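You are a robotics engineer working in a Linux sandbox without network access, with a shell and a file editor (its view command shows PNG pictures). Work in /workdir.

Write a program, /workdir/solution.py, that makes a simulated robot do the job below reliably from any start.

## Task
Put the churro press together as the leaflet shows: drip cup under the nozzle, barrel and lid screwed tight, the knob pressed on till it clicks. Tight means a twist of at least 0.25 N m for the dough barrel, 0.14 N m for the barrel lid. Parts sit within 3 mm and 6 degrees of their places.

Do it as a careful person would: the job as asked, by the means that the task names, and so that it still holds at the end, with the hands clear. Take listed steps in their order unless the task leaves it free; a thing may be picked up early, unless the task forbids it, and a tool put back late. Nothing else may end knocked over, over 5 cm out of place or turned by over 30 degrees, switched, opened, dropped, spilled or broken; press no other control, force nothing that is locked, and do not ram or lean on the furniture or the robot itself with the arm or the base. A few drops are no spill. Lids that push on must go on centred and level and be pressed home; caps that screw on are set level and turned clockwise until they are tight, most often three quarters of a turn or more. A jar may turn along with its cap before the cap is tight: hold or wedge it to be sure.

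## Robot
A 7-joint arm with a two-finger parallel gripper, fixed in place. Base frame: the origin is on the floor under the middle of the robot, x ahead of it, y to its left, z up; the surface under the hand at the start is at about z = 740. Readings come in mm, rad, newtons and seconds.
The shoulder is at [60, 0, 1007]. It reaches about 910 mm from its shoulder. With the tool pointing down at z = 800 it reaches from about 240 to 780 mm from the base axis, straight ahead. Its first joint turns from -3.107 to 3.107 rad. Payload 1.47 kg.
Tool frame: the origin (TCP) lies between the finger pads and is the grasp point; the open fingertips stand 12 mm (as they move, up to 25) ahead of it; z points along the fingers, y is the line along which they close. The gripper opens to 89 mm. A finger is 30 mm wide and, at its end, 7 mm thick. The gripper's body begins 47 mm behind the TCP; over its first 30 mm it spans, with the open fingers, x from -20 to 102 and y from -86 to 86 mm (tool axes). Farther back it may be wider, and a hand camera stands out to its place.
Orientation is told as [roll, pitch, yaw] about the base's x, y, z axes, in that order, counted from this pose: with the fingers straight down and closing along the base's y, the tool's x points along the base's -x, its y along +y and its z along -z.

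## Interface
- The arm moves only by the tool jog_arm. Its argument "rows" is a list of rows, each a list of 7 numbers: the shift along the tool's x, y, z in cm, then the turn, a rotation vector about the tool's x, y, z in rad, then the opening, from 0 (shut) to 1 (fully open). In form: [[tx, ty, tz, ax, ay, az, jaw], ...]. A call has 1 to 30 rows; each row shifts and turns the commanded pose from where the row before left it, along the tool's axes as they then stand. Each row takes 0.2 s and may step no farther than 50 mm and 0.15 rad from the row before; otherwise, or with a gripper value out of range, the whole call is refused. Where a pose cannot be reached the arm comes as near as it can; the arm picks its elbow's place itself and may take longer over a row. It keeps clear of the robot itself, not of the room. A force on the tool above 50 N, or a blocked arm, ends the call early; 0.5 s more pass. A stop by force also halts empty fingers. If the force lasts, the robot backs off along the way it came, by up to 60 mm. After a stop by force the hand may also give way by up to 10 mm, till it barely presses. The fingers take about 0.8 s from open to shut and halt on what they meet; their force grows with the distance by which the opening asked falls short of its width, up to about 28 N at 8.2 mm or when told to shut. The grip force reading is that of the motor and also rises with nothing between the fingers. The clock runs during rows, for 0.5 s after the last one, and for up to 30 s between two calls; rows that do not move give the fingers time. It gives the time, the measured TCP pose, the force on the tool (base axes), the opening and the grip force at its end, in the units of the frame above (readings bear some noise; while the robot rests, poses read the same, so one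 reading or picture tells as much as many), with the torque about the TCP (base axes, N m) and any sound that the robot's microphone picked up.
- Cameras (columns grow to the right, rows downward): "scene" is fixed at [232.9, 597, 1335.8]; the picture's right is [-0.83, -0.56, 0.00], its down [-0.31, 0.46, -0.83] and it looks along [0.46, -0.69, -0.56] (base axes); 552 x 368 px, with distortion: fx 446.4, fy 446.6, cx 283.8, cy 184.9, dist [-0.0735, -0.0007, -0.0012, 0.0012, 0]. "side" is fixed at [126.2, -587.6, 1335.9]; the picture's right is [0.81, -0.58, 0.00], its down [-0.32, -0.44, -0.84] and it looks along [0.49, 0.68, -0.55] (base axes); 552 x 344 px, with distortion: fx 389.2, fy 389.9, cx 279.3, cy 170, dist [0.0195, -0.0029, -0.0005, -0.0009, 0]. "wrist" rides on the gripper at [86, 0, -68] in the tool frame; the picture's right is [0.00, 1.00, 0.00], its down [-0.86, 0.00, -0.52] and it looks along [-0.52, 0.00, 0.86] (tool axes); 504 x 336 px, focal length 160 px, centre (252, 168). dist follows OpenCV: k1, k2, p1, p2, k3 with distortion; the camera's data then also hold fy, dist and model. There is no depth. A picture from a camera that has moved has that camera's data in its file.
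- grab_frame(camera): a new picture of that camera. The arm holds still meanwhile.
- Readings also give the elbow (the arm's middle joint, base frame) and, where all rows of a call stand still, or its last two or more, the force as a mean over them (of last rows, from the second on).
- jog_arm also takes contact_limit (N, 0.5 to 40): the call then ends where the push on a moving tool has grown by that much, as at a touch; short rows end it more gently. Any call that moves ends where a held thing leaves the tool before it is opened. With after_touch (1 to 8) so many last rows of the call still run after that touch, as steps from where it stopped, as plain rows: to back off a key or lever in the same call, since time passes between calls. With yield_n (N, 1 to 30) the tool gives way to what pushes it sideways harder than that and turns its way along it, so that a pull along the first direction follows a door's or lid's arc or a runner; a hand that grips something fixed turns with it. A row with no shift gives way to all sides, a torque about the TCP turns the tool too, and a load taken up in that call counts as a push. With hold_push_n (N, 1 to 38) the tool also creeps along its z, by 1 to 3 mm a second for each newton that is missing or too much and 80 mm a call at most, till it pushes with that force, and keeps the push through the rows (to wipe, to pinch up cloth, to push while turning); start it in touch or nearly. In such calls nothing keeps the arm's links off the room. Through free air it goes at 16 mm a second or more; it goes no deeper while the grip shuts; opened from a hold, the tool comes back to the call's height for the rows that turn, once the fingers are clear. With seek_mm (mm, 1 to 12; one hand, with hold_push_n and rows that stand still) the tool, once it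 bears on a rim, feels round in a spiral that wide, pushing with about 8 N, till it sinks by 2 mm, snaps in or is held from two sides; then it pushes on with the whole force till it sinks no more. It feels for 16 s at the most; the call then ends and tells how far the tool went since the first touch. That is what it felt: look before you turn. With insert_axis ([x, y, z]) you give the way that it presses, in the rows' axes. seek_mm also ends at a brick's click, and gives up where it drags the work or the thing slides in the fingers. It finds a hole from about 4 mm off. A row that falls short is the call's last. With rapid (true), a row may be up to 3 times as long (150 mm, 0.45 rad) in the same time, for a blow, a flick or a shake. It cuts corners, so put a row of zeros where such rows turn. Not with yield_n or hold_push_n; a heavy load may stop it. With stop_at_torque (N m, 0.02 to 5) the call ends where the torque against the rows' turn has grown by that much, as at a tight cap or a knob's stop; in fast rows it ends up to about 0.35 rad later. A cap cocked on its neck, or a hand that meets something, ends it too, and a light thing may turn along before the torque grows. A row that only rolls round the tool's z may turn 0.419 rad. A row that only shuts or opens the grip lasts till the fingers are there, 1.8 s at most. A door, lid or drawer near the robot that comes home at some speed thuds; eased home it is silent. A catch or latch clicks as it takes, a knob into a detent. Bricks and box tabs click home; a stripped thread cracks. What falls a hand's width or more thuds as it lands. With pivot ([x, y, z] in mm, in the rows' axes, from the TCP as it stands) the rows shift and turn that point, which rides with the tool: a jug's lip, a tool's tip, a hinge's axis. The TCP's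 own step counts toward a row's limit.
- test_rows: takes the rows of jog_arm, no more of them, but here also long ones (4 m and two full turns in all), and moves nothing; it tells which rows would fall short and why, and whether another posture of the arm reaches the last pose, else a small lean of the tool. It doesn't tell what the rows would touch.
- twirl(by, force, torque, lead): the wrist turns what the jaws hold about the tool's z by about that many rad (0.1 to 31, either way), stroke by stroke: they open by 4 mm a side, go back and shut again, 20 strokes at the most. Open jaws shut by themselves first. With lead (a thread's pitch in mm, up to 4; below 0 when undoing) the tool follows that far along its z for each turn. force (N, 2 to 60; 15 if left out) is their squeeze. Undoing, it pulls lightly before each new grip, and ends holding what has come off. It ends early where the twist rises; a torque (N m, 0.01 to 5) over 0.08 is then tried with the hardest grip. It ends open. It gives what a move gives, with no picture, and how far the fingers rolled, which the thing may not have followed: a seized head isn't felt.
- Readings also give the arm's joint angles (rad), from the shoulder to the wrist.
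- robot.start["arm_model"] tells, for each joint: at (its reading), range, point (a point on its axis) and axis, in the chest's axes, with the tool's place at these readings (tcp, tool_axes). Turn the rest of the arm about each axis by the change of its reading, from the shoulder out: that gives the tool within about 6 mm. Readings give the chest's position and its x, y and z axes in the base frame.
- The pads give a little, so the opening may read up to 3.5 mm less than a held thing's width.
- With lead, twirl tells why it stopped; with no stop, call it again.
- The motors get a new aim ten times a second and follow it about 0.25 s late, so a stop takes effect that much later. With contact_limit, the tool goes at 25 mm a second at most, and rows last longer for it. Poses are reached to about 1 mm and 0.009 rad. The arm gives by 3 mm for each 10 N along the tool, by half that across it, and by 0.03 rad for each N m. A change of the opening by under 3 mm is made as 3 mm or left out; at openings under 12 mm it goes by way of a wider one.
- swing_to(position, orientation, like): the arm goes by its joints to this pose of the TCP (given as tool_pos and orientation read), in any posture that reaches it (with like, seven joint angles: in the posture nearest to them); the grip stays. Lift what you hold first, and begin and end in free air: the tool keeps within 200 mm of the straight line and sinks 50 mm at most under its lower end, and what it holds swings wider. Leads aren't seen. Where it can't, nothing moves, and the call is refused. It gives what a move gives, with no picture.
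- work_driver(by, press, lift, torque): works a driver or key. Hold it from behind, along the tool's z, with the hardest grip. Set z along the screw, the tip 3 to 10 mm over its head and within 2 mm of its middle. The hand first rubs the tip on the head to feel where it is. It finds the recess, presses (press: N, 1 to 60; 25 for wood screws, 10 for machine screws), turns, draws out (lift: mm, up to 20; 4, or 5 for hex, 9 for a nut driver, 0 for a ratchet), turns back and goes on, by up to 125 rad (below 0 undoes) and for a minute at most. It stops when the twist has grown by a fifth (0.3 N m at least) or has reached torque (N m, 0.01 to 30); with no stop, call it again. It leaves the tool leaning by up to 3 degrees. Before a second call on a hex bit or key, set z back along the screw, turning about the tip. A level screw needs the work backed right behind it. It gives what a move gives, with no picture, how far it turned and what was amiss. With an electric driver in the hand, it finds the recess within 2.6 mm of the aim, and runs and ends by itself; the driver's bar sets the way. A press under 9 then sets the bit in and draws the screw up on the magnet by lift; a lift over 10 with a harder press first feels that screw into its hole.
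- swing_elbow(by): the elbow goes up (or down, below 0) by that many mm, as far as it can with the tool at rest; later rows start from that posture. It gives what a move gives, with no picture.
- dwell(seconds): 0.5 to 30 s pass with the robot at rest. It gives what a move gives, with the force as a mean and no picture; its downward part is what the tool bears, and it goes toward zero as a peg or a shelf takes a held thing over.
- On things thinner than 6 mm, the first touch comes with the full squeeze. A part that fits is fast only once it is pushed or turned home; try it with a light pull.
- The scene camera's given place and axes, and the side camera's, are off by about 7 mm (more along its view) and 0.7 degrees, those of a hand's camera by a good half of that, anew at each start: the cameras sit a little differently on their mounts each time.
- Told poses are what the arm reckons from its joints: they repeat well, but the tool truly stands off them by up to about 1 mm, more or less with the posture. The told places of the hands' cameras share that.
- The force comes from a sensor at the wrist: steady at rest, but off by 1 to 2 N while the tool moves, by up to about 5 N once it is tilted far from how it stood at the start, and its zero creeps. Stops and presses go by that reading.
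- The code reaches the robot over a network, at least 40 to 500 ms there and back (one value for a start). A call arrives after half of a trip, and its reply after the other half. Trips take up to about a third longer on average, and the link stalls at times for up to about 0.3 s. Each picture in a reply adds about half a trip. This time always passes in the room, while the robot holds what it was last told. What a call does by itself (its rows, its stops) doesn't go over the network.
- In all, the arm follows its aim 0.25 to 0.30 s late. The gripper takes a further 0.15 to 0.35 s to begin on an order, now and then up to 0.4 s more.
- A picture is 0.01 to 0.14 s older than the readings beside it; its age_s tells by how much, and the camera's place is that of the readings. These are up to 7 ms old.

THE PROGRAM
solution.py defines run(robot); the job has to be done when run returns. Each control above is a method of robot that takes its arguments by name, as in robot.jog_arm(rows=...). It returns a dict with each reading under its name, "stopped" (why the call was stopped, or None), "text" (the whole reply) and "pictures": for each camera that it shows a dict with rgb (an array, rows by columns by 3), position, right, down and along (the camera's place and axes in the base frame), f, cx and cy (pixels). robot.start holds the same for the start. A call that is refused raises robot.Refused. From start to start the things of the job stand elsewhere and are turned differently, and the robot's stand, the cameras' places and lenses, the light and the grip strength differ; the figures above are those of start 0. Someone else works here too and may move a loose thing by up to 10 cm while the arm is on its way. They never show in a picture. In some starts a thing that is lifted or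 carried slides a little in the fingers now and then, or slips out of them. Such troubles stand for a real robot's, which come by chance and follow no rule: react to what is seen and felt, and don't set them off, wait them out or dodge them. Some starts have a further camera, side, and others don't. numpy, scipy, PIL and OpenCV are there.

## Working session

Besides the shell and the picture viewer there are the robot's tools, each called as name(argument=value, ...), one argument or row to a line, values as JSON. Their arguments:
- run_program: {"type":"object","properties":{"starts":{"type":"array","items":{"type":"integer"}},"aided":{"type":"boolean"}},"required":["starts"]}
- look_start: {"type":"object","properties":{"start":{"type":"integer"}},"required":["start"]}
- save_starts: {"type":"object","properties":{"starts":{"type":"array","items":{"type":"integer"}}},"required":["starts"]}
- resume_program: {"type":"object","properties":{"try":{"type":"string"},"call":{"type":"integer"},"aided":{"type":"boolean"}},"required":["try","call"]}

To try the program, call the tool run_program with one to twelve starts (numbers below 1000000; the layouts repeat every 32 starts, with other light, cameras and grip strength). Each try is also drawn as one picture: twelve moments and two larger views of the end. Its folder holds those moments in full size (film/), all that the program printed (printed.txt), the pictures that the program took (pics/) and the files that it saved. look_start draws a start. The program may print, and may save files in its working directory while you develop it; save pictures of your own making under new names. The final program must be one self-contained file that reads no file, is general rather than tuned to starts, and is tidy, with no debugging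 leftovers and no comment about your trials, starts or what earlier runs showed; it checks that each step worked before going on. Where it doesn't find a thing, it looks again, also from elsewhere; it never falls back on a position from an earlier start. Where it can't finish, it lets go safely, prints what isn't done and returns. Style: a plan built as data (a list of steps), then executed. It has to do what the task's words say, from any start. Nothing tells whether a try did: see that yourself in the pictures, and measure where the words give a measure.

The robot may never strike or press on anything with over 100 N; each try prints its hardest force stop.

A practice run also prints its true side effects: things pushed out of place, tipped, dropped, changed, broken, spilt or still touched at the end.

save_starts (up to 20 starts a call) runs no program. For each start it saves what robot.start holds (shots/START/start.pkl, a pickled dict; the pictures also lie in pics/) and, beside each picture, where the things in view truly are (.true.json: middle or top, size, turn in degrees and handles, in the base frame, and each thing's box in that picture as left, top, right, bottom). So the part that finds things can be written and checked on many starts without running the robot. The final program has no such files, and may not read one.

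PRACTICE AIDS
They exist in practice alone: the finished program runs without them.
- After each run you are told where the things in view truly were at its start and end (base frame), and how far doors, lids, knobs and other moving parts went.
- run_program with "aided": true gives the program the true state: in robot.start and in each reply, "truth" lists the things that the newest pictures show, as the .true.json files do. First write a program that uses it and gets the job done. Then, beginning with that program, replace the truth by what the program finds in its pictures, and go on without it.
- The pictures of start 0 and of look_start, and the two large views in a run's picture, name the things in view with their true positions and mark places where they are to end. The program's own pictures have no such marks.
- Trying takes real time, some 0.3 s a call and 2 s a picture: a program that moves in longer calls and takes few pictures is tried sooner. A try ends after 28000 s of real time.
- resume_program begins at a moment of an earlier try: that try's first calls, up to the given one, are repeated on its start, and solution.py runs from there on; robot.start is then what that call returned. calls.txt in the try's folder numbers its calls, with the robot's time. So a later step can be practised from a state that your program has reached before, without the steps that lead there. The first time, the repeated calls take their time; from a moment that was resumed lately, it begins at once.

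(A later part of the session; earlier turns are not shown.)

```bash
cd /workdir && cat dev/src/3_vision.py
```

```text
# ------------------------------------------------------------------ seeing

SURE = 0.38
# How a thing may be off its supposed pose, as rows for Sight.fit.
ON_LEVEL = np.diag([5, 5, 0, 0, 0, 5])
RESTING = np.diag([5, 5, 1.5, 0, 0, 5])
ANYHOW = np.diag([5, 5, 4, 8, 8, 8])


def camera_frame(picture):
    u, _, v = np.linalg.svd(np.stack([picture[axis] for axis in ("right", "down", "along")], 1))
    return Frame(np.array(picture["position"], float), u @ v)


def likeness(rgb, colour, shade=1.0):
    """How well pixels fit a named colour, from 0 to 1."""
    total = rgb.sum(-1) + 30
    red, green, blue = np.moveaxis(rgb, -1, 0)
    traits = np.stack([(red - green) / total, (green - blue) / total, np.log(shade * total / 3)], -1)
    middle, spread = COLOURS[colour]
    glare = 0.35 * (rgb.max(-1) > 235)
    return np.maximum(np.exp(-0.5 * (((traits - middle) / spread) ** 2).sum(-1)), glare)


class View:
    """A picture of the hand camera; rig is that camera's told pose on the tool."""
    PALM = (30, 0, -47)     # the gripper's body fills the picture below this point of the tool frame

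    def __init__(self, picture, rig, opening):
        self.image = gaussian_filter(picture["rgb"].astype(np.float32), (0.6, 0.6, 0))
        self.focal, self.middle = picture["f"], np.array([picture["cx"], picture["cy"]]) - 0.5
        self.told = camera_frame(picture)
        self.tool = self.told @ rig.inverse()
        self.hand = Thing("fingers", Shape("black", (*fingers(opening), Pads(opening))), self.tool)

    def pixels(self, camera, points):
        seen = camera.local(points)
        return self.middle + self.focal * seen[..., :2] / np.maximum(seen[..., 2:], 1.0)

    def frames(self, camera, points):
        """Which points lie inside the picture."""
        column, row = np.moveaxis(self.pixels(camera, points), -1, 0)
        return ((camera.local(points)[..., 2] > 20) & (row > 4) & (row < self.pixels(camera, self.tool(self.PALM))[1])
                & (column > 4) & (column < self.image.shape[1] - 5))

    def colours(self, pixels):
        where = [pixels[..., 1], pixels[..., 0]]
        return np.stack([map_coordinates(self.image[..., k], where, order=1, mode="nearest") for k in range(3)], -1)

    def edges(self, pixels, normals, reach):
        """Offset (px) of the best colour edge along each normal, and how far it can be trusted (0 to 1)."""
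        grain = max(0.25, reach / 10)
        steps = grain * np.arange(-np.ceil(reach / grain) - 4, np.ceil(reach / grain) + 5)
        colours = self.colours(pixels[:, None] + normals[:, None] * steps[:, None])
        slope, steps = length(colours[:, 4:] - colours[:, :-4]), steps[2:-2]
        peaks = (slope[:, 1:-1] >= slope[:, 2:]) & (slope[:, 1:-1] > slope[:, :-2])
        worth = slope[:, 1:-1] * peaks * np.exp(-(steps[1:-1] / reach) ** 2)
        rows, best = np.arange(len(pixels)), worth.argmax(1) + 1
        before, peak, after = (slope[rows, best + k] for k in (-1, 0, 1))
        between = np.clip(0.5 * (before - after) / np.minimum(before - 2 * peak + after, -1e-6), -1, 1)
        faint = 2.2 + 0.045 * colours.mean((1, 2))
        return steps[best] + grain * between, peaks.any(1) * peak ** 2 / (peak ** 2 + faint ** 2)


class Sight:
    """Finds things in views and measures them by their edges."""

    def __init__(self):
        self.mount = Frame.upright((0, 0, 0))     # where the camera truly sits, in its told frame

    def camera(self, view):
        return view.told @ self.mount

    def visible(self, view, thing, points, others):
        camera = self.camera(view)
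        free = view.frames(camera, points)
        for other in {thing, view.hand, *others} if thing is not view.hand else ():
            local, eye = other.pose.local(points), other.pose.local(camera.p)
            for solid in other.shape.solids:
                free &= ~solid.hides(local, eye, -0.15 if other is thing else 0.6)
        return free

    def match(self, view, thing, others, reach):
        """The thing's visible edge points (in its own frame), each with the edge found next to it."""
        camera = self.camera(view)
        eye = thing.pose.local(camera.p)
        spacing = 3 * length(eye) / view.focal
        points, tangents = (np.vstack(rows) for rows in zip(
            *(line for solid in thing.shape.solids for line in solid.edges(eye, spacing))))
        free = self.visible(view, thing, thing.pose(points), others)
        points, tangents = points[free], tangents[free]
        pixels = view.pixels(camera, thing.pose(points))
        along = view.pixels(camera, thing.pose(points + 0.1 * tangents)) - pixels
        normals = along[:, ::-1] * (1, -1) / (length(along)[:, None] + 1e-9)
        offset, trust = view.edges(pixels, normals, reach)
        return points, normals, pixels + normals * offset[:, None], trust, offset

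    def fit(self, views, freedoms, others=(), mount=None, reaches=(3.5, 2.2, 1.5, 1.2)):
        """Moves things till their edges lie on those in the views.

        freedoms tells for each thing how it may move: six rows of steps as for Frame.nudged, each as
        large as is plausible. With mount, such rows for the camera, that is fitted along with them.
        """
        things = list(freedoms)
        others = {*things, *others}
        starts, mount_start = [thing.pose for thing in things], self.mount
        bases = [*freedoms.values(), np.zeros((6, 6)) if mount is None else mount]
        state = np.zeros((len(bases), 6))
        for reach in reaches:
            matches = [(view, thing, self.match(view, thing, others, reach))
                       for view in views for thing in things + [view.hand] * (mount is not None)]
            for _ in range(3):
                normal, pull = np.eye(state.size), -state.ravel()
                for view, thing, (points, normals, found, trust, _) in matches:
                    camera, pose = self.camera(view), thing.pose
                    seen = camera.local(pose(points))
                    miss = ((view.pixels(camera, pose(points)) - found) * normals).sum(1)
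                    slope = np.c_[normals, -(normals * seen[:, :2]).sum(1) / seen[:, 2]] * view.focal / seen[:, 2:]
                    rows = np.zeros((len(points), *state.shape))
                    rows[:, -1] = -np.c_[slope, np.cross(seen, slope) / 100] @ bases[-1].T
                    if thing in freedoms:
                        way = slope @ camera.R.T
                        rows[:, things.index(thing)] = np.c_[way, np.cross(points @ pose.R.T, way) / 100] @ freedoms[thing].T
                    rows = rows.reshape(-1, state.size)
                    weight = 2 * trust / (1 + (miss / (0.25 * reach)) ** 2)
                    normal += rows.T @ (weight[:, None] * rows)
                    pull = pull - rows.T @ (weight * miss)
                state += np.linalg.solve(normal, pull).reshape(state.shape)
                for thing, start, base, amounts in zip(things, starts, bases, state):
                    thing.pose = start.nudged(amounts @ base)
                self.mount = mount_start.nudged(state[-1] @ bases[-1])

    def support(self, views, thing, others=()):
        """The share of the thing's visible edges that the views bear out; 0 if too little of it shows."""
        matches = [self.match(view, thing, others, 1.2) for view in views]
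        marks = np.concatenate([trust * np.exp(-(offset / 0.7) ** 2) for *_, trust, offset in matches])
        return marks.sum() / max(len(marks), 16)

    def find_mount(self, views):
        """Places the camera on the hand by the outline of the open fingers."""
        tries = []
        for shift in product((-5, 5), (0,), (-12, 0, 12)):
            self.mount = Frame.upright(shift)
            self.fit(views, {}, mount=np.diag([6, 6, 10, 0, 0, 1.0]), reaches=(10, 7, 5, 3, 2))
            tries.append((sum(self.support([view], view.hand) for view in views), self.mount))
        self.mount = max(tries, key=lambda entry: entry[0])[1]

    def tint(self, views, thing, others=()):
        """How well the visible part of the thing's first solid has its colour, in the light or in the hand's shade."""
        solid, marks = thing.shape.solids[0], []
        points = thing.pose(np.vstack([solid.face(), solid.flank()]))
        for view in views:
            rgb = view.colours(view.pixels(self.camera(view), points[self.visible(view, thing, points, others)]))
            shade = 2.0 if length(thing.pose.p - view.tool.p) < 150 else 1.0
            marks.extend(np.maximum(likeness(rgb, thing.shape.colour), likeness(rgb, thing.shape.colour, shade)))
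        return sum(marks) / max(len(marks), 4)

    def guesses(self, views, shape, height, area, count, fall=(0, 0, 0)):
        """The likeliest poses of a shape that rests at a height within an area, by its outline and colour from above."""
        lie, aslant = turn(fall), abs(np.sin(length(fall))) > 0.1
        solids = [Mapped(solid, lie) for solid in shape.solids[:None if aslant else 1]]
        lines = [line for solid in solids for line in solid.edges(1e4 * UP, 1.0) if len(line[0]) > 1]
        outline, tangents = (np.vstack(rows) for rows in zip(*lines))
        shares = np.concatenate([length(np.gradient(points[:, :2], axis=0)).clip(0, 8) for points, _ in lines])
        middle = np.r_[(outline.min(0) + outline.max(0))[:2] / 2, (shape.skin() @ lie.T)[:, 2].min()]
        outline, inside = outline - middle, (solids[0].flank() if aslant else solids[0].face()) - middle
        extent = length(outline[:, :2]).max()
        cell = 2.0 if extent < 70 else 3.0
        size = int(extent / cell) + 2
        level = height + (outline[:, 2].mean() if aslant else outline[:, 2].max())
        grid = np.stack(np.meshgrid(*(np.arange(a - size * cell, b + size * cell, cell) for a, b in zip(*area)),
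                                    [level], indexing="ij"), -1)[:, :, 0]
        maps, cover = 0.0, 0.0
        for view in views:
            camera = self.camera(view)
            rgb = cv2.remap(view.image, view.pixels(camera, grid).astype(np.float32), None, cv2.INTER_LINEAR)
            dx, dy = np.gradient(rgb, axis=(0, 1))
            xx, xy, yy = (gaussian_filter((a * b).sum(-1), 0.8) for a, b in ((dx, dx), (dx, dy), (dy, dy)))
            shown = view.frames(camera, grid)
            traits = [(yy - xx) / (xx + yy + 60), -2 * xy / (xx + yy + 60), likeness(rgb, shape.colour)]
            maps, cover = maps + shown * np.stack(traits), cover + shown
        maps = (maps / np.maximum(cover, 1)).astype(np.float32)

        def average(layer, points, weights):
            kernel = np.zeros((2 * size + 1, 2 * size + 1), np.float32)
            np.add.at(kernel, tuple(np.round(points[:, :2] / cell).astype(int).T + size), weights)
            return cv2.filter2D(maps[layer], -1, kernel)[size:-size, size:-size]

        span = PI if aslant else PI / 2
        yaws = np.arange(-span, span, 2 * cell / extent) if aslant or shape.period else np.zeros(1)
        scores, shares = [], shares / shares.sum()
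        for yaw in yaws:
            axes, angles = turn(yaw * UP).T, 2 * (np.arctan2(tangents[:, 1], tangents[:, 0]) + yaw)
            edge = sum(average(k, outline @ axes, shares * wave(angles)) for k, wave in enumerate((np.cos, np.sin)))
            scores.append(np.maximum(edge, 0) * (0.1 + average(2, inside @ axes, 1 / len(inside))))
        best, which, places = np.max(scores, 0), np.argmax(scores, 0), grid[size:-size, size:-size, :2]
        poses = []
        for _ in range(count):
            peak = np.unravel_index(best.argmax(), best.shape)
            for flip in (0, PI) if shape.period > PI else (0,):
                poses.append(Frame.upright((*places[peak], height), yaws[which[peak]] + flip) @ Frame(-middle, lie))
            best[length(places - places[peak]) < 0.7 * extent] = 0
        return poses

    def merit(self, views, thing, others):
        """How surely the thing is where it is supposed to be; SURE or more if it is."""
        least = 0.8 if thing.shape.shiny else 0.3
        return self.support(views, thing, others) * min(1.0, least + 2 * self.tint(views, thing, others))

    def choose(self, views, thing, others, poses, freedom, reaches):
        """Fits the thing from some poses, the likeliest first, and gives it the best outcome if that is a sure one."""
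        others = [other for other in others if other is not thing]
        best, found = -1.0, None
        for pose in poses:
            guess = replace(thing, pose=pose)
            self.fit(views, {guess: freedom}, others, reaches=reaches)
            merit = self.merit(views, guess, others)
            if merit > best + 0.04:
                best, found = merit, guess.pose
        if best >= SURE:
            thing.pose = found
        return best >= SURE

    def confirm(self, views, thing, others, freedom=RESTING, shifts=(0,)):
        """Refines the thing's pose if it is about where it was supposed to be, or at one of the shifts from there."""
        poses = [Frame(thing.pose.p + shift, thing.pose.R) for shift in shifts]
        return self.choose(views, thing, others, poses, freedom, (5, 3.5, 2.2, 1.5, 1.2))

    def search(self, views, thing, others, area, fallen=False):
        """Looks for the thing anywhere in the area, clear of the others; with fallen also for one that is not upright."""
        poses = self.guesses(views, thing.shape, TABLE + thing.shape.rest, area, 5)
        for fall in thing.shape.falls if fallen else ():
            poses += self.guesses(views, thing.shape, TABLE + TRAY_FLOOR / 2, area, 4, fall)
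        poses = [pose for pose in poses if not any(other.covers(pose.p) for other in others if other is not thing)]
        freedom = ANYHOW if fallen else np.diag([5, 5, 5, 0, 0, 5])
        return self.choose(views, thing, others, poses, freedom, (5, 5, 3.5, 2.2, 1.5))
```

```bash
cd /workdir && cat dev/src/4_arm.py
```

```text
# ------------------------------------------------------------------ moving

SHOULDER = np.array([60.0, 0.0, 1007.0])
WIDE = 88.7     # the gripper's full opening
GIVE = 0.29     # mm that the arm gives, at the least, for each newton along the tool


class Setback(Exception):
    """Something did not go as planned; the step may be tried again."""


def azimuth(point):
    return np.arctan2(point[1] - SHOULDER[1], point[0] - SHOULDER[0])


@dataclass(frozen=True)
class Stance:
    """A pose of the tool, fingers down. The camera is on the side it is facing; lean swings the tips that way."""
    p: np.ndarray
    facing: float
    lean: float = 0.0

    @property
    def frame(self):
        return Frame(self.p, turn(self.facing * UP) @ turn((0, -self.lean, 0)) @ np.diag([1.0, -1.0, -1.0]))

    @staticmethod
    def putting(point, place, facing, lean=0.0):
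        """The stance that puts a point of the tool frame at a place."""
        return Stance(place - Stance(np.zeros(3), facing, lean).frame(point), facing, lean)

    def moved(self, shift):
        return replace(self, p=self.p + shift)

    def toward(self, other, share):
        return Stance(self.p + share * (other.p - self.p), self.facing + share * (other.facing - self.facing),
                      self.lean + share * (other.lean - self.lean))

    def path(self, other, spacing):
        """Stances on the straight way to another, with no part of the hand going much farther than spacing between them."""
        way = length(other.p - self.p) + 100 * np.hypot(other.facing - self.facing, other.lean - self.lean)
        count = int(way / spacing) + 1
        return [self.toward(other, (k + 1) / count) for k in range(count)]

    def slack(self):
        """How much farther the arm could stretch."""
        frame = self.frame
        x, y, z = frame.local(SHOULDER) + (0, 0, 247)
        return 649 - np.hypot(z, np.hypot(x, y) - 76)

    def reachable(self):
        return 7 < self.slack() < 330 and abs(self.facing - azimuth(self.p)) < 2.3

    def drawn_in(self):
        """The nearest stance toward the robot that the arm can stretch to."""
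        stance = self
        while stance.slack() < 9 and stance.p[0] > 300:
            stance = stance.moved(-4 * heading(azimuth(self.p)))
        return stance


class Arm:
    """The robot's controls in terms of stances."""

    def __init__(self, robot):
        self.robot = robot
        self.read(robot.start)
        self.jaw = min(self.opening, WIDE)
        self.rig = self.tool.inverse() @ camera_frame(robot.start["pictures"]["wrist"])

    def read(self, reply):
        axes = Rotation.from_euler("xyz", reply["orientation"]).as_matrix() @ np.diag([-1.0, 1.0, -1.0])
        self.tool = Frame(np.array(reply["tool_pos"], float), axes)
        self.opening, self.joints = reply["opening"], reply["joint angles"]
        self.force = np.array(reply.get("mean force", reply["wrist_force"]), float)
        self.text, self.stopped = reply["text"], reply["stopped"]

    @property
    def stance(self):
        rough = self.joints[0] - self.joints[6]
        facing = np.arctan2(self.tool.R[0, 1], -self.tool.R[1, 1])
        return Stance(self.tool.p, rough + wrap(facing - rough), np.arcsin(self.tool.R[2, 0]))

    def look(self):
        view = View(self.robot.grab_frame(camera="wrist")["pictures"]["wrist"], self.rig, self.opening)
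        self.tool = view.tool
        return view

    def jog(self, steps, **options):
        """Runs steps (shift in mm and turn, both in the tool's axes) till they end or one is stopped."""
        rows = [[*(float(mm) / 10 for mm in step[:3]), *map(float, step[3:]), self.jaw / WIDE] for step in steps]
        for first in range(0, len(rows), 30):
            self.read(self.robot.jog_arm(rows=rows[first:first + 30], **options))
            if self.stopped:
                return

    def steps(self, goal, pace):
        start = self.stance
        swing = np.hypot(goal.facing - start.facing, goal.lean - start.lean)
        count = int(max(length(goal.p - start.p) / pace, swing / 0.12)) + 1
        frames = [self.tool] + [start.toward(goal, (k + 1) / count).frame for k in range(count)]
        changes = [a.inverse() @ b for a, b in zip(frames, frames[1:])]
        return [np.r_[change.p, Rotation.from_matrix(change.R).as_rotvec()] for change in changes]

    def move(self, goal, pace=35.0):
        """Goes straight to a stance through free air."""
        for _ in range(3):
            self.jog(self.steps(goal, pace))
            if self.stopped:
                raise Setback(f"the arm was stopped: {self.stopped}")
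            if length(self.tool.p - goal.p) < 4:
                return
        raise Setback("the arm did not get where it was sent")

    def settle(self, goal, point=(0, 0, 0), within=0.8):
        """Trims the pose till a point of the tool frame is right over the place it has in the goal."""
        for _ in range(4):
            miss = goal.frame(point) - self.tool(point)
            askew = Rotation.from_matrix(self.tool.R.T @ goal.frame.R).as_rotvec()
            if length(miss[:2]) < within and abs(miss[2]) < 1 and length(askew) < 0.012:
                return
            askew *= 0.8 * (length(askew) > 0.008)
            gain = 0.6 if length(miss) < 1.5 else 1.0
            self.jog([np.r_[gain * miss @ self.tool.R - np.cross(askew, point), askew], np.zeros(6)])
            if self.stopped:
                raise Setback(f"the arm was stopped: {self.stopped}")

    def feel(self, shift, pace=2.0, limit=4.0):
        """Shifts the tool slowly; True if it met something on the way."""
        count = int(length(shift) / pace) + 1
        self.jog([np.r_[shift @ self.tool.R / count, 0, 0, 0]] * count, contact_limit=limit)
        if self.stopped and "as much as was asked" not in self.stopped:
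            raise Setback(f"the arm was stopped: {self.stopped}")
        return bool(self.stopped)

    def press(self, force, rows=5, **options):
        """Pushes straight down."""
        self.jog([np.zeros(6)] * rows, hold_push_n=force, insert_axis=(-UP @ self.tool.R).tolist(), **options)

    def press_till_click(self, limit):
        """Pushes down harder and harder, up to a limit, and eases off again; True if a click was heard."""
        down, depth, clicked = np.r_[-UP @ self.tool.R, 0, 0, 0], 0.0, False
        while not clicked and self.force[2] < limit - 3 and depth < 60:
            step = min(GIVE * (limit - self.force[2]), 6)
            self.jog([step / 2 * down] * 2 + [np.zeros(6)] * 2)
            depth, clicked = depth + step, "snap" in self.text or "click" in self.text
            if self.stopped:
                return clicked
        self.jog([-depth / 5 * down] * 5)
        return clicked

    def grip(self, opening):
        self.jaw = min(opening, WIDE)
        self.jog([np.zeros(6)])

    def tighten(self, torque, lead):
        """Turns what is between the fingers clockwise, stroke by stroke; True if the twist rose to the torque."""
        for _ in range(3):
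            self.read(self.robot.twirl(by=16, force=25, torque=torque, lead=lead))
            self.jaw = min(self.opening, WIDE)
            if self.stopped:
                break
        return "torque" in (self.stopped or "")

    def unwind(self, goal):
        """Swings to a stance with the elbow up and the other joints near the middle of their ranges."""
        angles = Rotation.from_matrix(goal.frame.R @ np.diag([-1.0, 1.0, -1.0])).as_euler("xyz")
        self.read(self.robot.swing_to(position=goal.p.tolist(), orientation=angles.tolist(), like=[0, 0, 0, 1.6, 0, 1.6, 0]))
```

```bash
cd /workdir && sed -n 1,420p dev/src/5_job.py
```

```text
# ------------------------------------------------------------------ what is where

@dataclass(frozen=True)
class Part:
    """A part of the press."""
    name: str
    shape: Shape
    width: float            # where it is gripped
    hold: float             # height of the fingertips over its underside
    waist: float            # height over its underside at which it is gripped when it has fallen over
    home: float             # height of its underside over the table, in the finished press
    entry: float            # the same, where it begins to meet what it goes into or over
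    guide: str = "stand"    # the thing that it is lined up with
    squeeze: float = 0.0    # the opening asked for when gripping
    torque: float = 0.0     # N m, for a part that is screwed on
    fitted: Shape = None    # how it looks in the press, if some of it is hidden there


WORK_AREA = ((380, -560), (860, 560))
MOUNT_DOUBT = np.diag([2, 2, 2, 1, 1, 0.5])


def around(point, radius):
    return point[:2] - radius, point[:2] + radius


def top_of(things):
    return max(thing.pose(thing.shape.skin())[:, 2].max() for thing in things)


class Scene:
    """What is known of the things on the table, and how the hand gets about among them to look."""

    def __init__(self, robot, parts):
        self.arm, self.sight = Arm(robot), Sight()
        self.stand = Thing("stand", STAND)
        self.things = {part.name: Thing(part.name, part.shape) for part in parts} | {"stand": self.stand}
        self.trays, self.leaflet = [], None
        self.measured = False   # whether the stand was measured from close by since it last moved
        self.mounted = []       # the things that were seen in their places on the stand
        self.placed = None      # the thing that was put there last, till it is seen in its place
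        self.held = None        # the thing in the fingers...
        self.grip = None        # ...and its pose in the tool frame
        self.clicked = False    # whether the knob was heard to snap home

    def known(self):
        return [thing for thing in self.things.values() if thing.pose is not None]

    def obstacles(self):
        return self.known() + self.trays + [self.leaflet] * bool(self.leaflet)

    def press(self):
        """The stand and all that is on it."""
        return [self.stand, *self.mounted] + [self.placed] * bool(self.placed)

    def loose(self):
        return [thing for thing in self.things.values() if thing not in (self.held, *self.press())]

    def floor(self, place):
        """The height of the table at a place, or of the floor of a tray that stands there."""
        size = TRAY.solids[0].spans[1, :2]
        return TABLE + TRAY_FLOOR * any((np.abs(tray.pose.local(place)[:2]) < size).all() for tray in self.trays)

    # ---- keeping clear

    def outline(self, opening):
        """Points all over the hand, in the tool frame."""
        return np.vstack([solid.skin() for solid in (*HAND_BODY, *fingers(opening))])

    def clearance(self, stances, opening, ignore=()):
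        """For each stance, how near the hand and what it holds come to anything else."""
        points = self.outline(opening)
        if self.held:
            points = np.vstack([points, self.grip(self.held.shape.skin())])
        cloud = np.stack([stance.frame(points) for stance in stances])
        gaps = np.full(cloud.shape[:2], 40.0)
        for thing in self.obstacles():
            if thing is not self.held and thing not in ignore:
                skin = thing.pose(thing.shape.skin())
                near = ((cloud > skin.min(0) - 40) & (cloud < skin.max(0) + 40)).all(-1)
                gaps[near] = np.minimum(gaps[near], thing.distance(cloud[near]))
        return gaps.min(1)

    def roomiest(self, options, opening, ignore=(), facing=0.0):
        """Of lists of stances, a reachable one that leaves most room, leaning little and facing outward if it can."""
        rated = []
        for stances in options:
            if all(stance.reachable() for stance in stances):
                room, first = self.clearance(stances, opening, ignore).min(), stances[0]
                awkward = 3 * abs(first.facing - azimuth(first.p) - facing) + 30 * abs(first.lean)
                rated.append((min(room, 22) - awkward - 50 * (room < 1), room, stances))
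        _, room, stances = max(rated, key=lambda entry: entry[0], default=(0, 0, None))
        if room < 1:
            raise Setback("there is no room for the hand")
        return stances

    def routes(self, start, goal):
        """Ways from one stance to another, as lists of corners, the lowest first."""
        lowest = max(start.p[2], goal.p[2])
        if not self.held and length((goal.p - start.p)[:2]) > 70:
            # Things may have been moved, so the empty hand keeps above all of them.
            lowest = max(lowest, TABLE + PLUNGER.height + 40, *(top_of([thing]) + 40 for thing in self.known()))
        if lowest == max(start.p[2], goal.p[2]) and (self.held or length((goal.p - start.p)[:2]) <= 70) \
                or min(start.p[2], goal.p[2]) > lowest - 5:
            yield [goal]
        for height, inward in product(np.arange(lowest, max(lowest + 1, 1150), 25), (0, 80)):
            over = [end.moved((height - end.p[2]) * UP).drawn_in() for end in (start, goal)]
            middle = over[0].toward(over[1], 0.5)
            yield [over[0], *[middle.moved(-inward * heading(azimuth(middle.p)))] * bool(inward), over[1], goal]

    def travel(self, goal, opening=None):
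        """Goes to a stance by the lowest way that keeps clear of everything."""
        start = self.arm.stance
        widest = max(self.arm.opening, opening or 0)
        wanted = min(18, *self.clearance([start, goal], widest)) - 2
        room, route = -np.inf, None
        for corners in self.routes(start, goal):
            path = [stance for a, b in zip([start] + corners, corners) for stance in a.path(b, 14)]
            if min(stance.slack() for stance in path) > min(4, start.slack() - 1):
                gap = self.clearance(path, widest).min()
                if gap > room + 1 or gap >= wanted:
                    room, route = gap, corners
                if gap >= wanted:
                    break
        if room < min(wanted, 4):
            raise Setback("there is no clear way")
        for corner in route:
            if corner is goal and opening:
                self.arm.jaw = opening
            if corner is goal or len(self.arm.stance.path(corner, 3)) > 1:
                self.arm.move(corner, 30.0 if self.held else 45.0)

    def rise(self, by):
        self.arm.move(self.arm.stance.moved(by * UP).drawn_in(), 12.0)

    # ---- looking

    def look(self):
        view = self.arm.look()
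        if self.held:
            self.held.pose = view.tool @ self.grip
        return view

    def overview(self, x=570.0):
        """Three pictures that cover the table."""
        views = []
        for y in sorted((-190.0, 0.0, 190.0), reverse=self.arm.tool.p[1] > 0):
            self.travel(Stance(np.array([x, y, 985.0]), 0.0, 0.34), WIDE)
            views.append(self.look())
        return views

    def find(self, things, views=None, fallen=False):
        """Searches the whole table for things, looking again from elsewhere while any is missing."""
        for x in (570.0, 480.0, 620.0):
            views = views or self.overview(x)
            self.trays = [Thing("tray", TRAY, pose) for pose in self.sight.guesses(views, TRAY, TABLE, WORK_AREA, 2)]
            for thing in things:
                thing.pose = None
            things = [thing for thing in things if not self.sight.search(views, thing, self.known(), WORK_AREA, fallen)]
            if not things:
                return
            views, fallen = None, True

    def refresh(self, view):
        """Checks on the loose things in a view; searches for those that are no longer where they were."""
        lost = [thing for thing in self.loose() if thing.pose is not None
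                and self.in_plain_view(view, thing) and not self.sight.confirm([view], thing, self.known())]
        if lost:
            self.find(lost)

    def in_plain_view(self, view, thing):
        points = thing.pose(thing.shape.solids[0].face())
        near = length(thing.pose.p - view.told.p) < 360
        return near and self.sight.visible(view, thing, points, self.known()).mean() > 0.7

    def ground(self, view, thing):
        """One picture tells height poorly, so a thing seen at about the height of its support is set right on it."""
        bottom = thing.pose(thing.shape.skin())[:, 2].min()
        gap = min((self.floor(thing.pose.p) - bottom, TABLE + thing.shape.rest - bottom), key=abs)
        if abs(gap) < 3:
            thing.pose = Frame(thing.pose.p + gap * UP, thing.pose.R)
            self.sight.fit([view], {thing: ON_LEVEL}, self.known())

    def track_press(self, views, close=False):
        """Checks that the stand is where it was, as one body with its parts; only close views refine its pose."""
        before, solids = self.stand.pose, STAND.solids
        for thing in self.mounted:
            seat = before.inverse() @ thing.pose
            solids += tuple(Mapped(solid, seat.R, seat.p) for solid in thing.shape.solids)
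        body = Thing("press", replace(STAND, solids=solids, shiny=True), before)
        others = [thing for thing in self.known() if thing not in (self.stand, *self.mounted)]
        if not (self.sight.confirm(views, body, others) or self.sight.search(views, body, others, around(before.p, 130))):
            if self.sight.support(views, body, others) > 0.25 and self.measured:
                return
            self.measured = False
            raise Setback("the stand is not where it was")
        moved = length((body.pose.p - before.p)[:2]) > 9 or abs(wrap(body.pose.yaw - before.yaw)) > 0.07
        if moved or close:
            self.shift_press(Frame.upright((*body.pose.p[:2], TABLE), body.pose.yaw))
        if moved:
            self.measured = False
            raise Setback("the stand has moved")

    def shift_press(self, pose):
        change = pose @ self.stand.pose.inverse()
        for thing in self.press():
            thing.pose = change @ thing.pose


# ------------------------------------------------------------------ picking up and putting down

LEANS = (0.0, 0.12, 0.24, 0.36, 0.5)


class Handling(Scene):
    """Takes things in the fingers and lets go of them."""

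    def grasps(self, part, leans):
        """The ways to take an upright part from above: for each, the stances at the grasp and over it."""
        thing = self.things[part.name]
        facings = azimuth(thing.pose.p) + np.arange(-2.2, 2.21, 0.2)
        if part.shape.period:
            facings = thing.pose.yaw + PI * np.arange(-2, 3)
        elif part.shape is RING and abs(thing.pose.p[2] - TABLE - RING.rest) < 4:
            # It lies on two blocks that run across its tray; the fingertips pass outside them.
            tray = min(self.trays, key=lambda tray: length(tray.pose.p - thing.pose.p))
            facings = tray.pose.yaw + PI / 2 + PI * np.arange(-2, 2)
        for facing, lean in product(facings, leans):
            tips = thing.pose.p + (part.hold + 15 * np.sin(abs(lean))) * UP
            grasp = Stance.putting((0, 0, fingertip(part.squeeze or part.width)), tips, facing, lean)
            yield [grasp, grasp.moved((part.shape.height - part.hold + 14) * UP)]

    def take(self, part, grasps):
        """Goes to a part, looking on the way, and grips it by the best of the ways that grasps() gives."""
        thing, opening = self.things[part.name], part.width + 22
        for _ in range(4):
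            grasp, hover = self.roomiest(grasps(), opening, [thing])
            if self.arm.tool.p[2] > 900 or length(self.arm.tool.p - hover.p) > 60:
                self.travel(replace(hover, lean=min(abs(hover.lean), 0.3)).moved(max(0, 945 - hover.p[2]) * UP).drawn_in(), opening)
                before = thing.pose
                self.refresh(self.look())
                if thing.pose is None or abs(thing.pose.tilt - before.tilt) > 0.1:
                    break
                grasp, hover = self.roomiest(grasps(), opening, [thing])
            self.travel(hover, opening)
            before, view = thing.pose, self.look()
            if not self.sight.confirm([view], thing, self.known()):
                self.rise(70)
            elif length(thing.pose.p - before.p) < 6:
                self.ground(view, thing)
                change = thing.pose @ before.inverse()
                return self.clasp(part, Stance(change(grasp.p), grasp.facing + change.yaw, grasp.lean))
        raise Setback(f"the {part.name} is not where it was seen")

    def clasp(self, part, grasp):
        """Goes down round a part, grips it and lifts it a little."""
        thing = self.things[part.name]
        self.arm.settle(grasp.moved((self.arm.tool.p[2] - grasp.p[2]) * UP))
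        if self.arm.feel((grasp.p[2] - self.arm.tool.p[2]) * UP, 4.0, 5.0) and self.arm.tool.p[2] > grasp.p[2] + 3:
            raise Setback(f"the fingers met something over the {part.name}")
        self.arm.settle(grasp)
        self.arm.grip(part.squeeze)
        if not part.squeeze and not self.spans(part):
            raise Setback(f"the fingers did not close on the {part.name}")
        if not part.shape.period and thing.pose.tilt < 0.1:
            thing.pose = Frame.upright(thing.pose.p, grasp.facing)
        self.held, grip = thing, self.arm.tool.inverse() @ thing.pose
        self.grip = Frame(grip.p * (1, 0, 1), grip.R) if thing.pose.tilt < 0.1 else grip
        self.rise(25)
        if not self.still_held(part):
            raise Setback(f"the {part.name} did not come up with the hand")

    def pick(self, part, leans=LEANS):
        """Takes a part upright in the fingers, wherever it is."""
        thing = self.things[part.name]
        if thing.pose is None:
            self.find([thing], fallen=True)
        for _ in range(4):
            if thing.pose is None:
                raise Setback(f"the {part.name} is not found")
            if thing.pose.tilt < 0.15:
                thing.pose = Frame.upright(thing.pose.p, thing.pose.yaw)
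                return self.take(part, lambda: self.grasps(part, leans))
            self.turn_up(part)
        raise Setback(f"the {part.name} does not stay upright")

    def spans(self, part):
        """Whether the shut fingers stand as far apart as the part is wide."""
        return -5 < self.arm.opening - part.width < 3

    def still_held(self, part):
        """Whether the fingers have the part: by a picture, or else by their opening unless they squash it."""
        return self.measure_grip(self.look()) or not part.squeeze and self.spans(part)

    def measure_grip(self, view):
        """Finds how the held thing lies between the pads, where it may have slid down or swung; False if it isn't seen."""
        x, y, z = view.tool.R.T
        pads = view.tool((0, 0, fingertip(self.arm.opening) - 5))
        nothing = np.zeros(3)
        swing = np.r_[np.cross(y, self.held.pose.p - pads) / 100, y]
        steady = np.array([np.r_[3 * np.cross(UP, y), nothing], np.r_[0.3 * y, nothing], np.zeros(6),
                           np.r_[nothing, 0.1 * x], 3 * swing, np.r_[nothing, 0.3 * z]])
        sliding = steady + np.diag([0, 0, 2, 0, 0, 0])
        seen = replace(self.held)
        if seen.shape is RING:
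            narrowing = np.diag([1, (self.arm.opening - 1.5) / (2 * RING.solids[0].radius), 1])
            seen.shape = replace(RING, solids=(Mapped(RING.solids[0], narrowing),))
        others = [thing for thing in self.known() if thing is not self.held]
        if not self.sight.confirm([view], seen, others, sliding, [-slid * UP for slid in (0, 3, 6, 10, 14)]):
            return False
        if seen.pose.p[2] > self.held.pose.p[2] - 1.8:
            # It has not slid, and its height is better known from the pick than from one picture.
            seen.pose = Frame(np.r_[seen.pose.p[:2], self.held.pose.p[2]], seen.pose.R)
            self.sight.fit([view], {seen: steady}, others)
        self.held.pose, self.grip = seen.pose, view.tool.inverse() @ seen.pose
        return True

    def carrying(self, place, facing):
        """The stance that holds the thing upright with its underside at a place."""
        axis = self.grip.R[:, 2]
        return Stance.putting(self.grip.p, place, facing, np.arctan2(axis[0], -axis[2]))

    def underside(self):
        """Height over the table of the held thing."""
        return self.arm.tool(self.grip.p)[2] - TABLE

    def let_go(self, by=12.0):
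        self.held.pose, self.held = self.arm.tool @ self.grip, None
        self.arm.grip(self.arm.opening + by)

    def put_down(self, lean):
        """Sets the held thing on a free spot of the table, with the hand at a lean."""
        skin = self.grip(self.held.shape.skin())
        spots = [np.array([x, y, TABLE]) for x in (470.0, 430.0) for y in np.arange(-300, 301, 100)]
        spots = [spot for spot in spots if min(thing.distance(spot) for thing in self.obstacles() if thing is not self.held) > 55]
        options = []
        for spot, side in product(sorted(spots, key=lambda spot: length(spot - self.arm.tool.p))[:4], (0, -1.2, 1.2, -2, 2)):
            stance = Stance.putting(skin.mean(0), spot, azimuth(spot) + side, lean)
            stance = stance.moved((TABLE + 4 - stance.frame(skin)[:, 2].min()) * UP)
            options.append([stance, stance.moved(60 * UP)])
        low, high = self.roomiest(options, self.arm.opening + 16)
        self.rise(length(skin).max() - 20)
        self.travel(high.moved(max(0, self.arm.tool.p[2] - high.p[2]) * UP))
        self.arm.move(high, 20.0)
        self.measure_grip(self.look())
        bottom = self.held.pose(self.held.shape.skin())[:, 2].min()
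        self.arm.move(self.arm.stance.moved((TABLE + 6 - bottom) * UP), 10.0)
        self.arm.feel(-10 * UP, 1.2, 3.0)
        thing = self.held
        self.let_go(16)
        self.rise(top_of([thing]) - self.arm.tool.p[2] + 60)

    def righting(self, part):
        """The level axes about which the fallen part can be turned toward upright, and by how much at one go."""
        pose = self.things[part.name].pose
        hinge = np.cross(pose.R[:, 2], UP)
        if length(hinge) < 0.2 and pose.tilt > PI / 2:
            return [heading(azimuth(pose.p) + angle) for angle in np.arange(0, PI, 0.4)], PI / 2
        if part.shape.period and abs(hinge @ pose.R[:, 0]) > 0.7 * length(hinge):
            # The fingers don't open as wide as the handle is long, so from its side it goes by way of its end.
            return [pose.R[:, 2]], PI / 2
        return [hinge], pose.tilt if pose.tilt < 2 else pose.tilt - PI / 2

    def tipping_grasps(self, part, righting):
        """The ways to take a fallen part such that the hand stays off the table before and after turning it."""
        thing, hand = self.things[part.name], self.outline(part.width + 22)
        hinges, angle = righting(part)
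        waist, skin = thing.pose(part.waist * UP), thing.pose(thing.shape.skin())
        for depth in (12, 8, 4, 1):
            options = []
            for hinge, turns, lean in product(hinges, range(-2, 3), np.arange(-1.2, 1.21, 0.08)):
                facing = np.arctan2(hinge[1], hinge[0]) + PI / 2 + PI * turns
                grasp = Stance.putting((0, 0, fingertip(part.width) - depth), waist, facing, lean)
                after = replace(grasp, lean=lean + angle * (-1) ** turns)
                lowest = min(grasp.frame(hand)[:, 2].min() - self.floor(waist),
                             after.frame(hand)[:, 2].min() - after.frame(grasp.frame.local(skin))[:, 2].min())
                if (lowest > 1 and abs(after.lean) < 1.4 and grasp.reachable()
                        and thing.distance(grasp.frame(hand)).min() > 4 and self.clearance([grasp], part.width + 22)[0] > 2):
                    options.append([grasp, grasp.moved((skin[:, 2].max() - waist[2] + depth + 22) * UP)])
            if options:
                return options
        return []

    def turn_up(self, part, righting=None):
        """Turns a fallen part toward upright, by about a quarter turn at the most, and sets it down on the table."""
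        thing, righting = self.things[part.name], righting or self.righting
        self.take(part, lambda: self.tipping_grasps(part, righting))
        hinges, angle = righting(part)
        sense = 1 if len(hinges) > 1 and self.arm.stance.lean < 0 else -1
        if len(hinges) == 1:
            sense = np.sign(hinges[0] @ self.arm.tool.R[:, 1])
        self.put_down(self.arm.stance.lean + sense * angle)
        self.view_from_above(thing)

    def view_from_above(self, thing):
        """Measures a loose thing from two sides, however it lies."""
        middle, views = thing.pose(thing.shape.height / 2 * UP), []
        for side in (-1.0, 1.0):
            facing = azimuth(middle) + side
            options = [[Stance(np.r_[middle[:2], top_of([thing]) + lift] - 25 * heading(facing), facing).drawn_in()]
                       for lift in (75, 120, 180, 260)]
            self.travel(self.roomiest(options, WIDE)[0], WIDE)
            views.append(self.look())
        if not self.sight.confirm(views, thing, self.known(), ANYHOW):
            thing.pose = None
            self.sight.search(views, thing, self.known(), around(middle, 120), fallen=True)


# ------------------------------------------------------------------ the steps of the work

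COLLAR_TOP = TABLE + STAND.height
THREAD_PITCH, THREAD_DEPTH = 3.0, 6.0
# The hand has to lean to get under the collar: the side of the camera, and the leans along the cup's way.
CUP_STYLES = ((1, (0.3, 0.3, 0.3, 0.3)), (-1, (0.0, 0.15, -0.05, -0.27)), (-1, (0.0, 0.15, -0.05, -0.22)))


class Job(Handling):
    """The skills that the plan calls on. Each can be begun again after a setback."""
```

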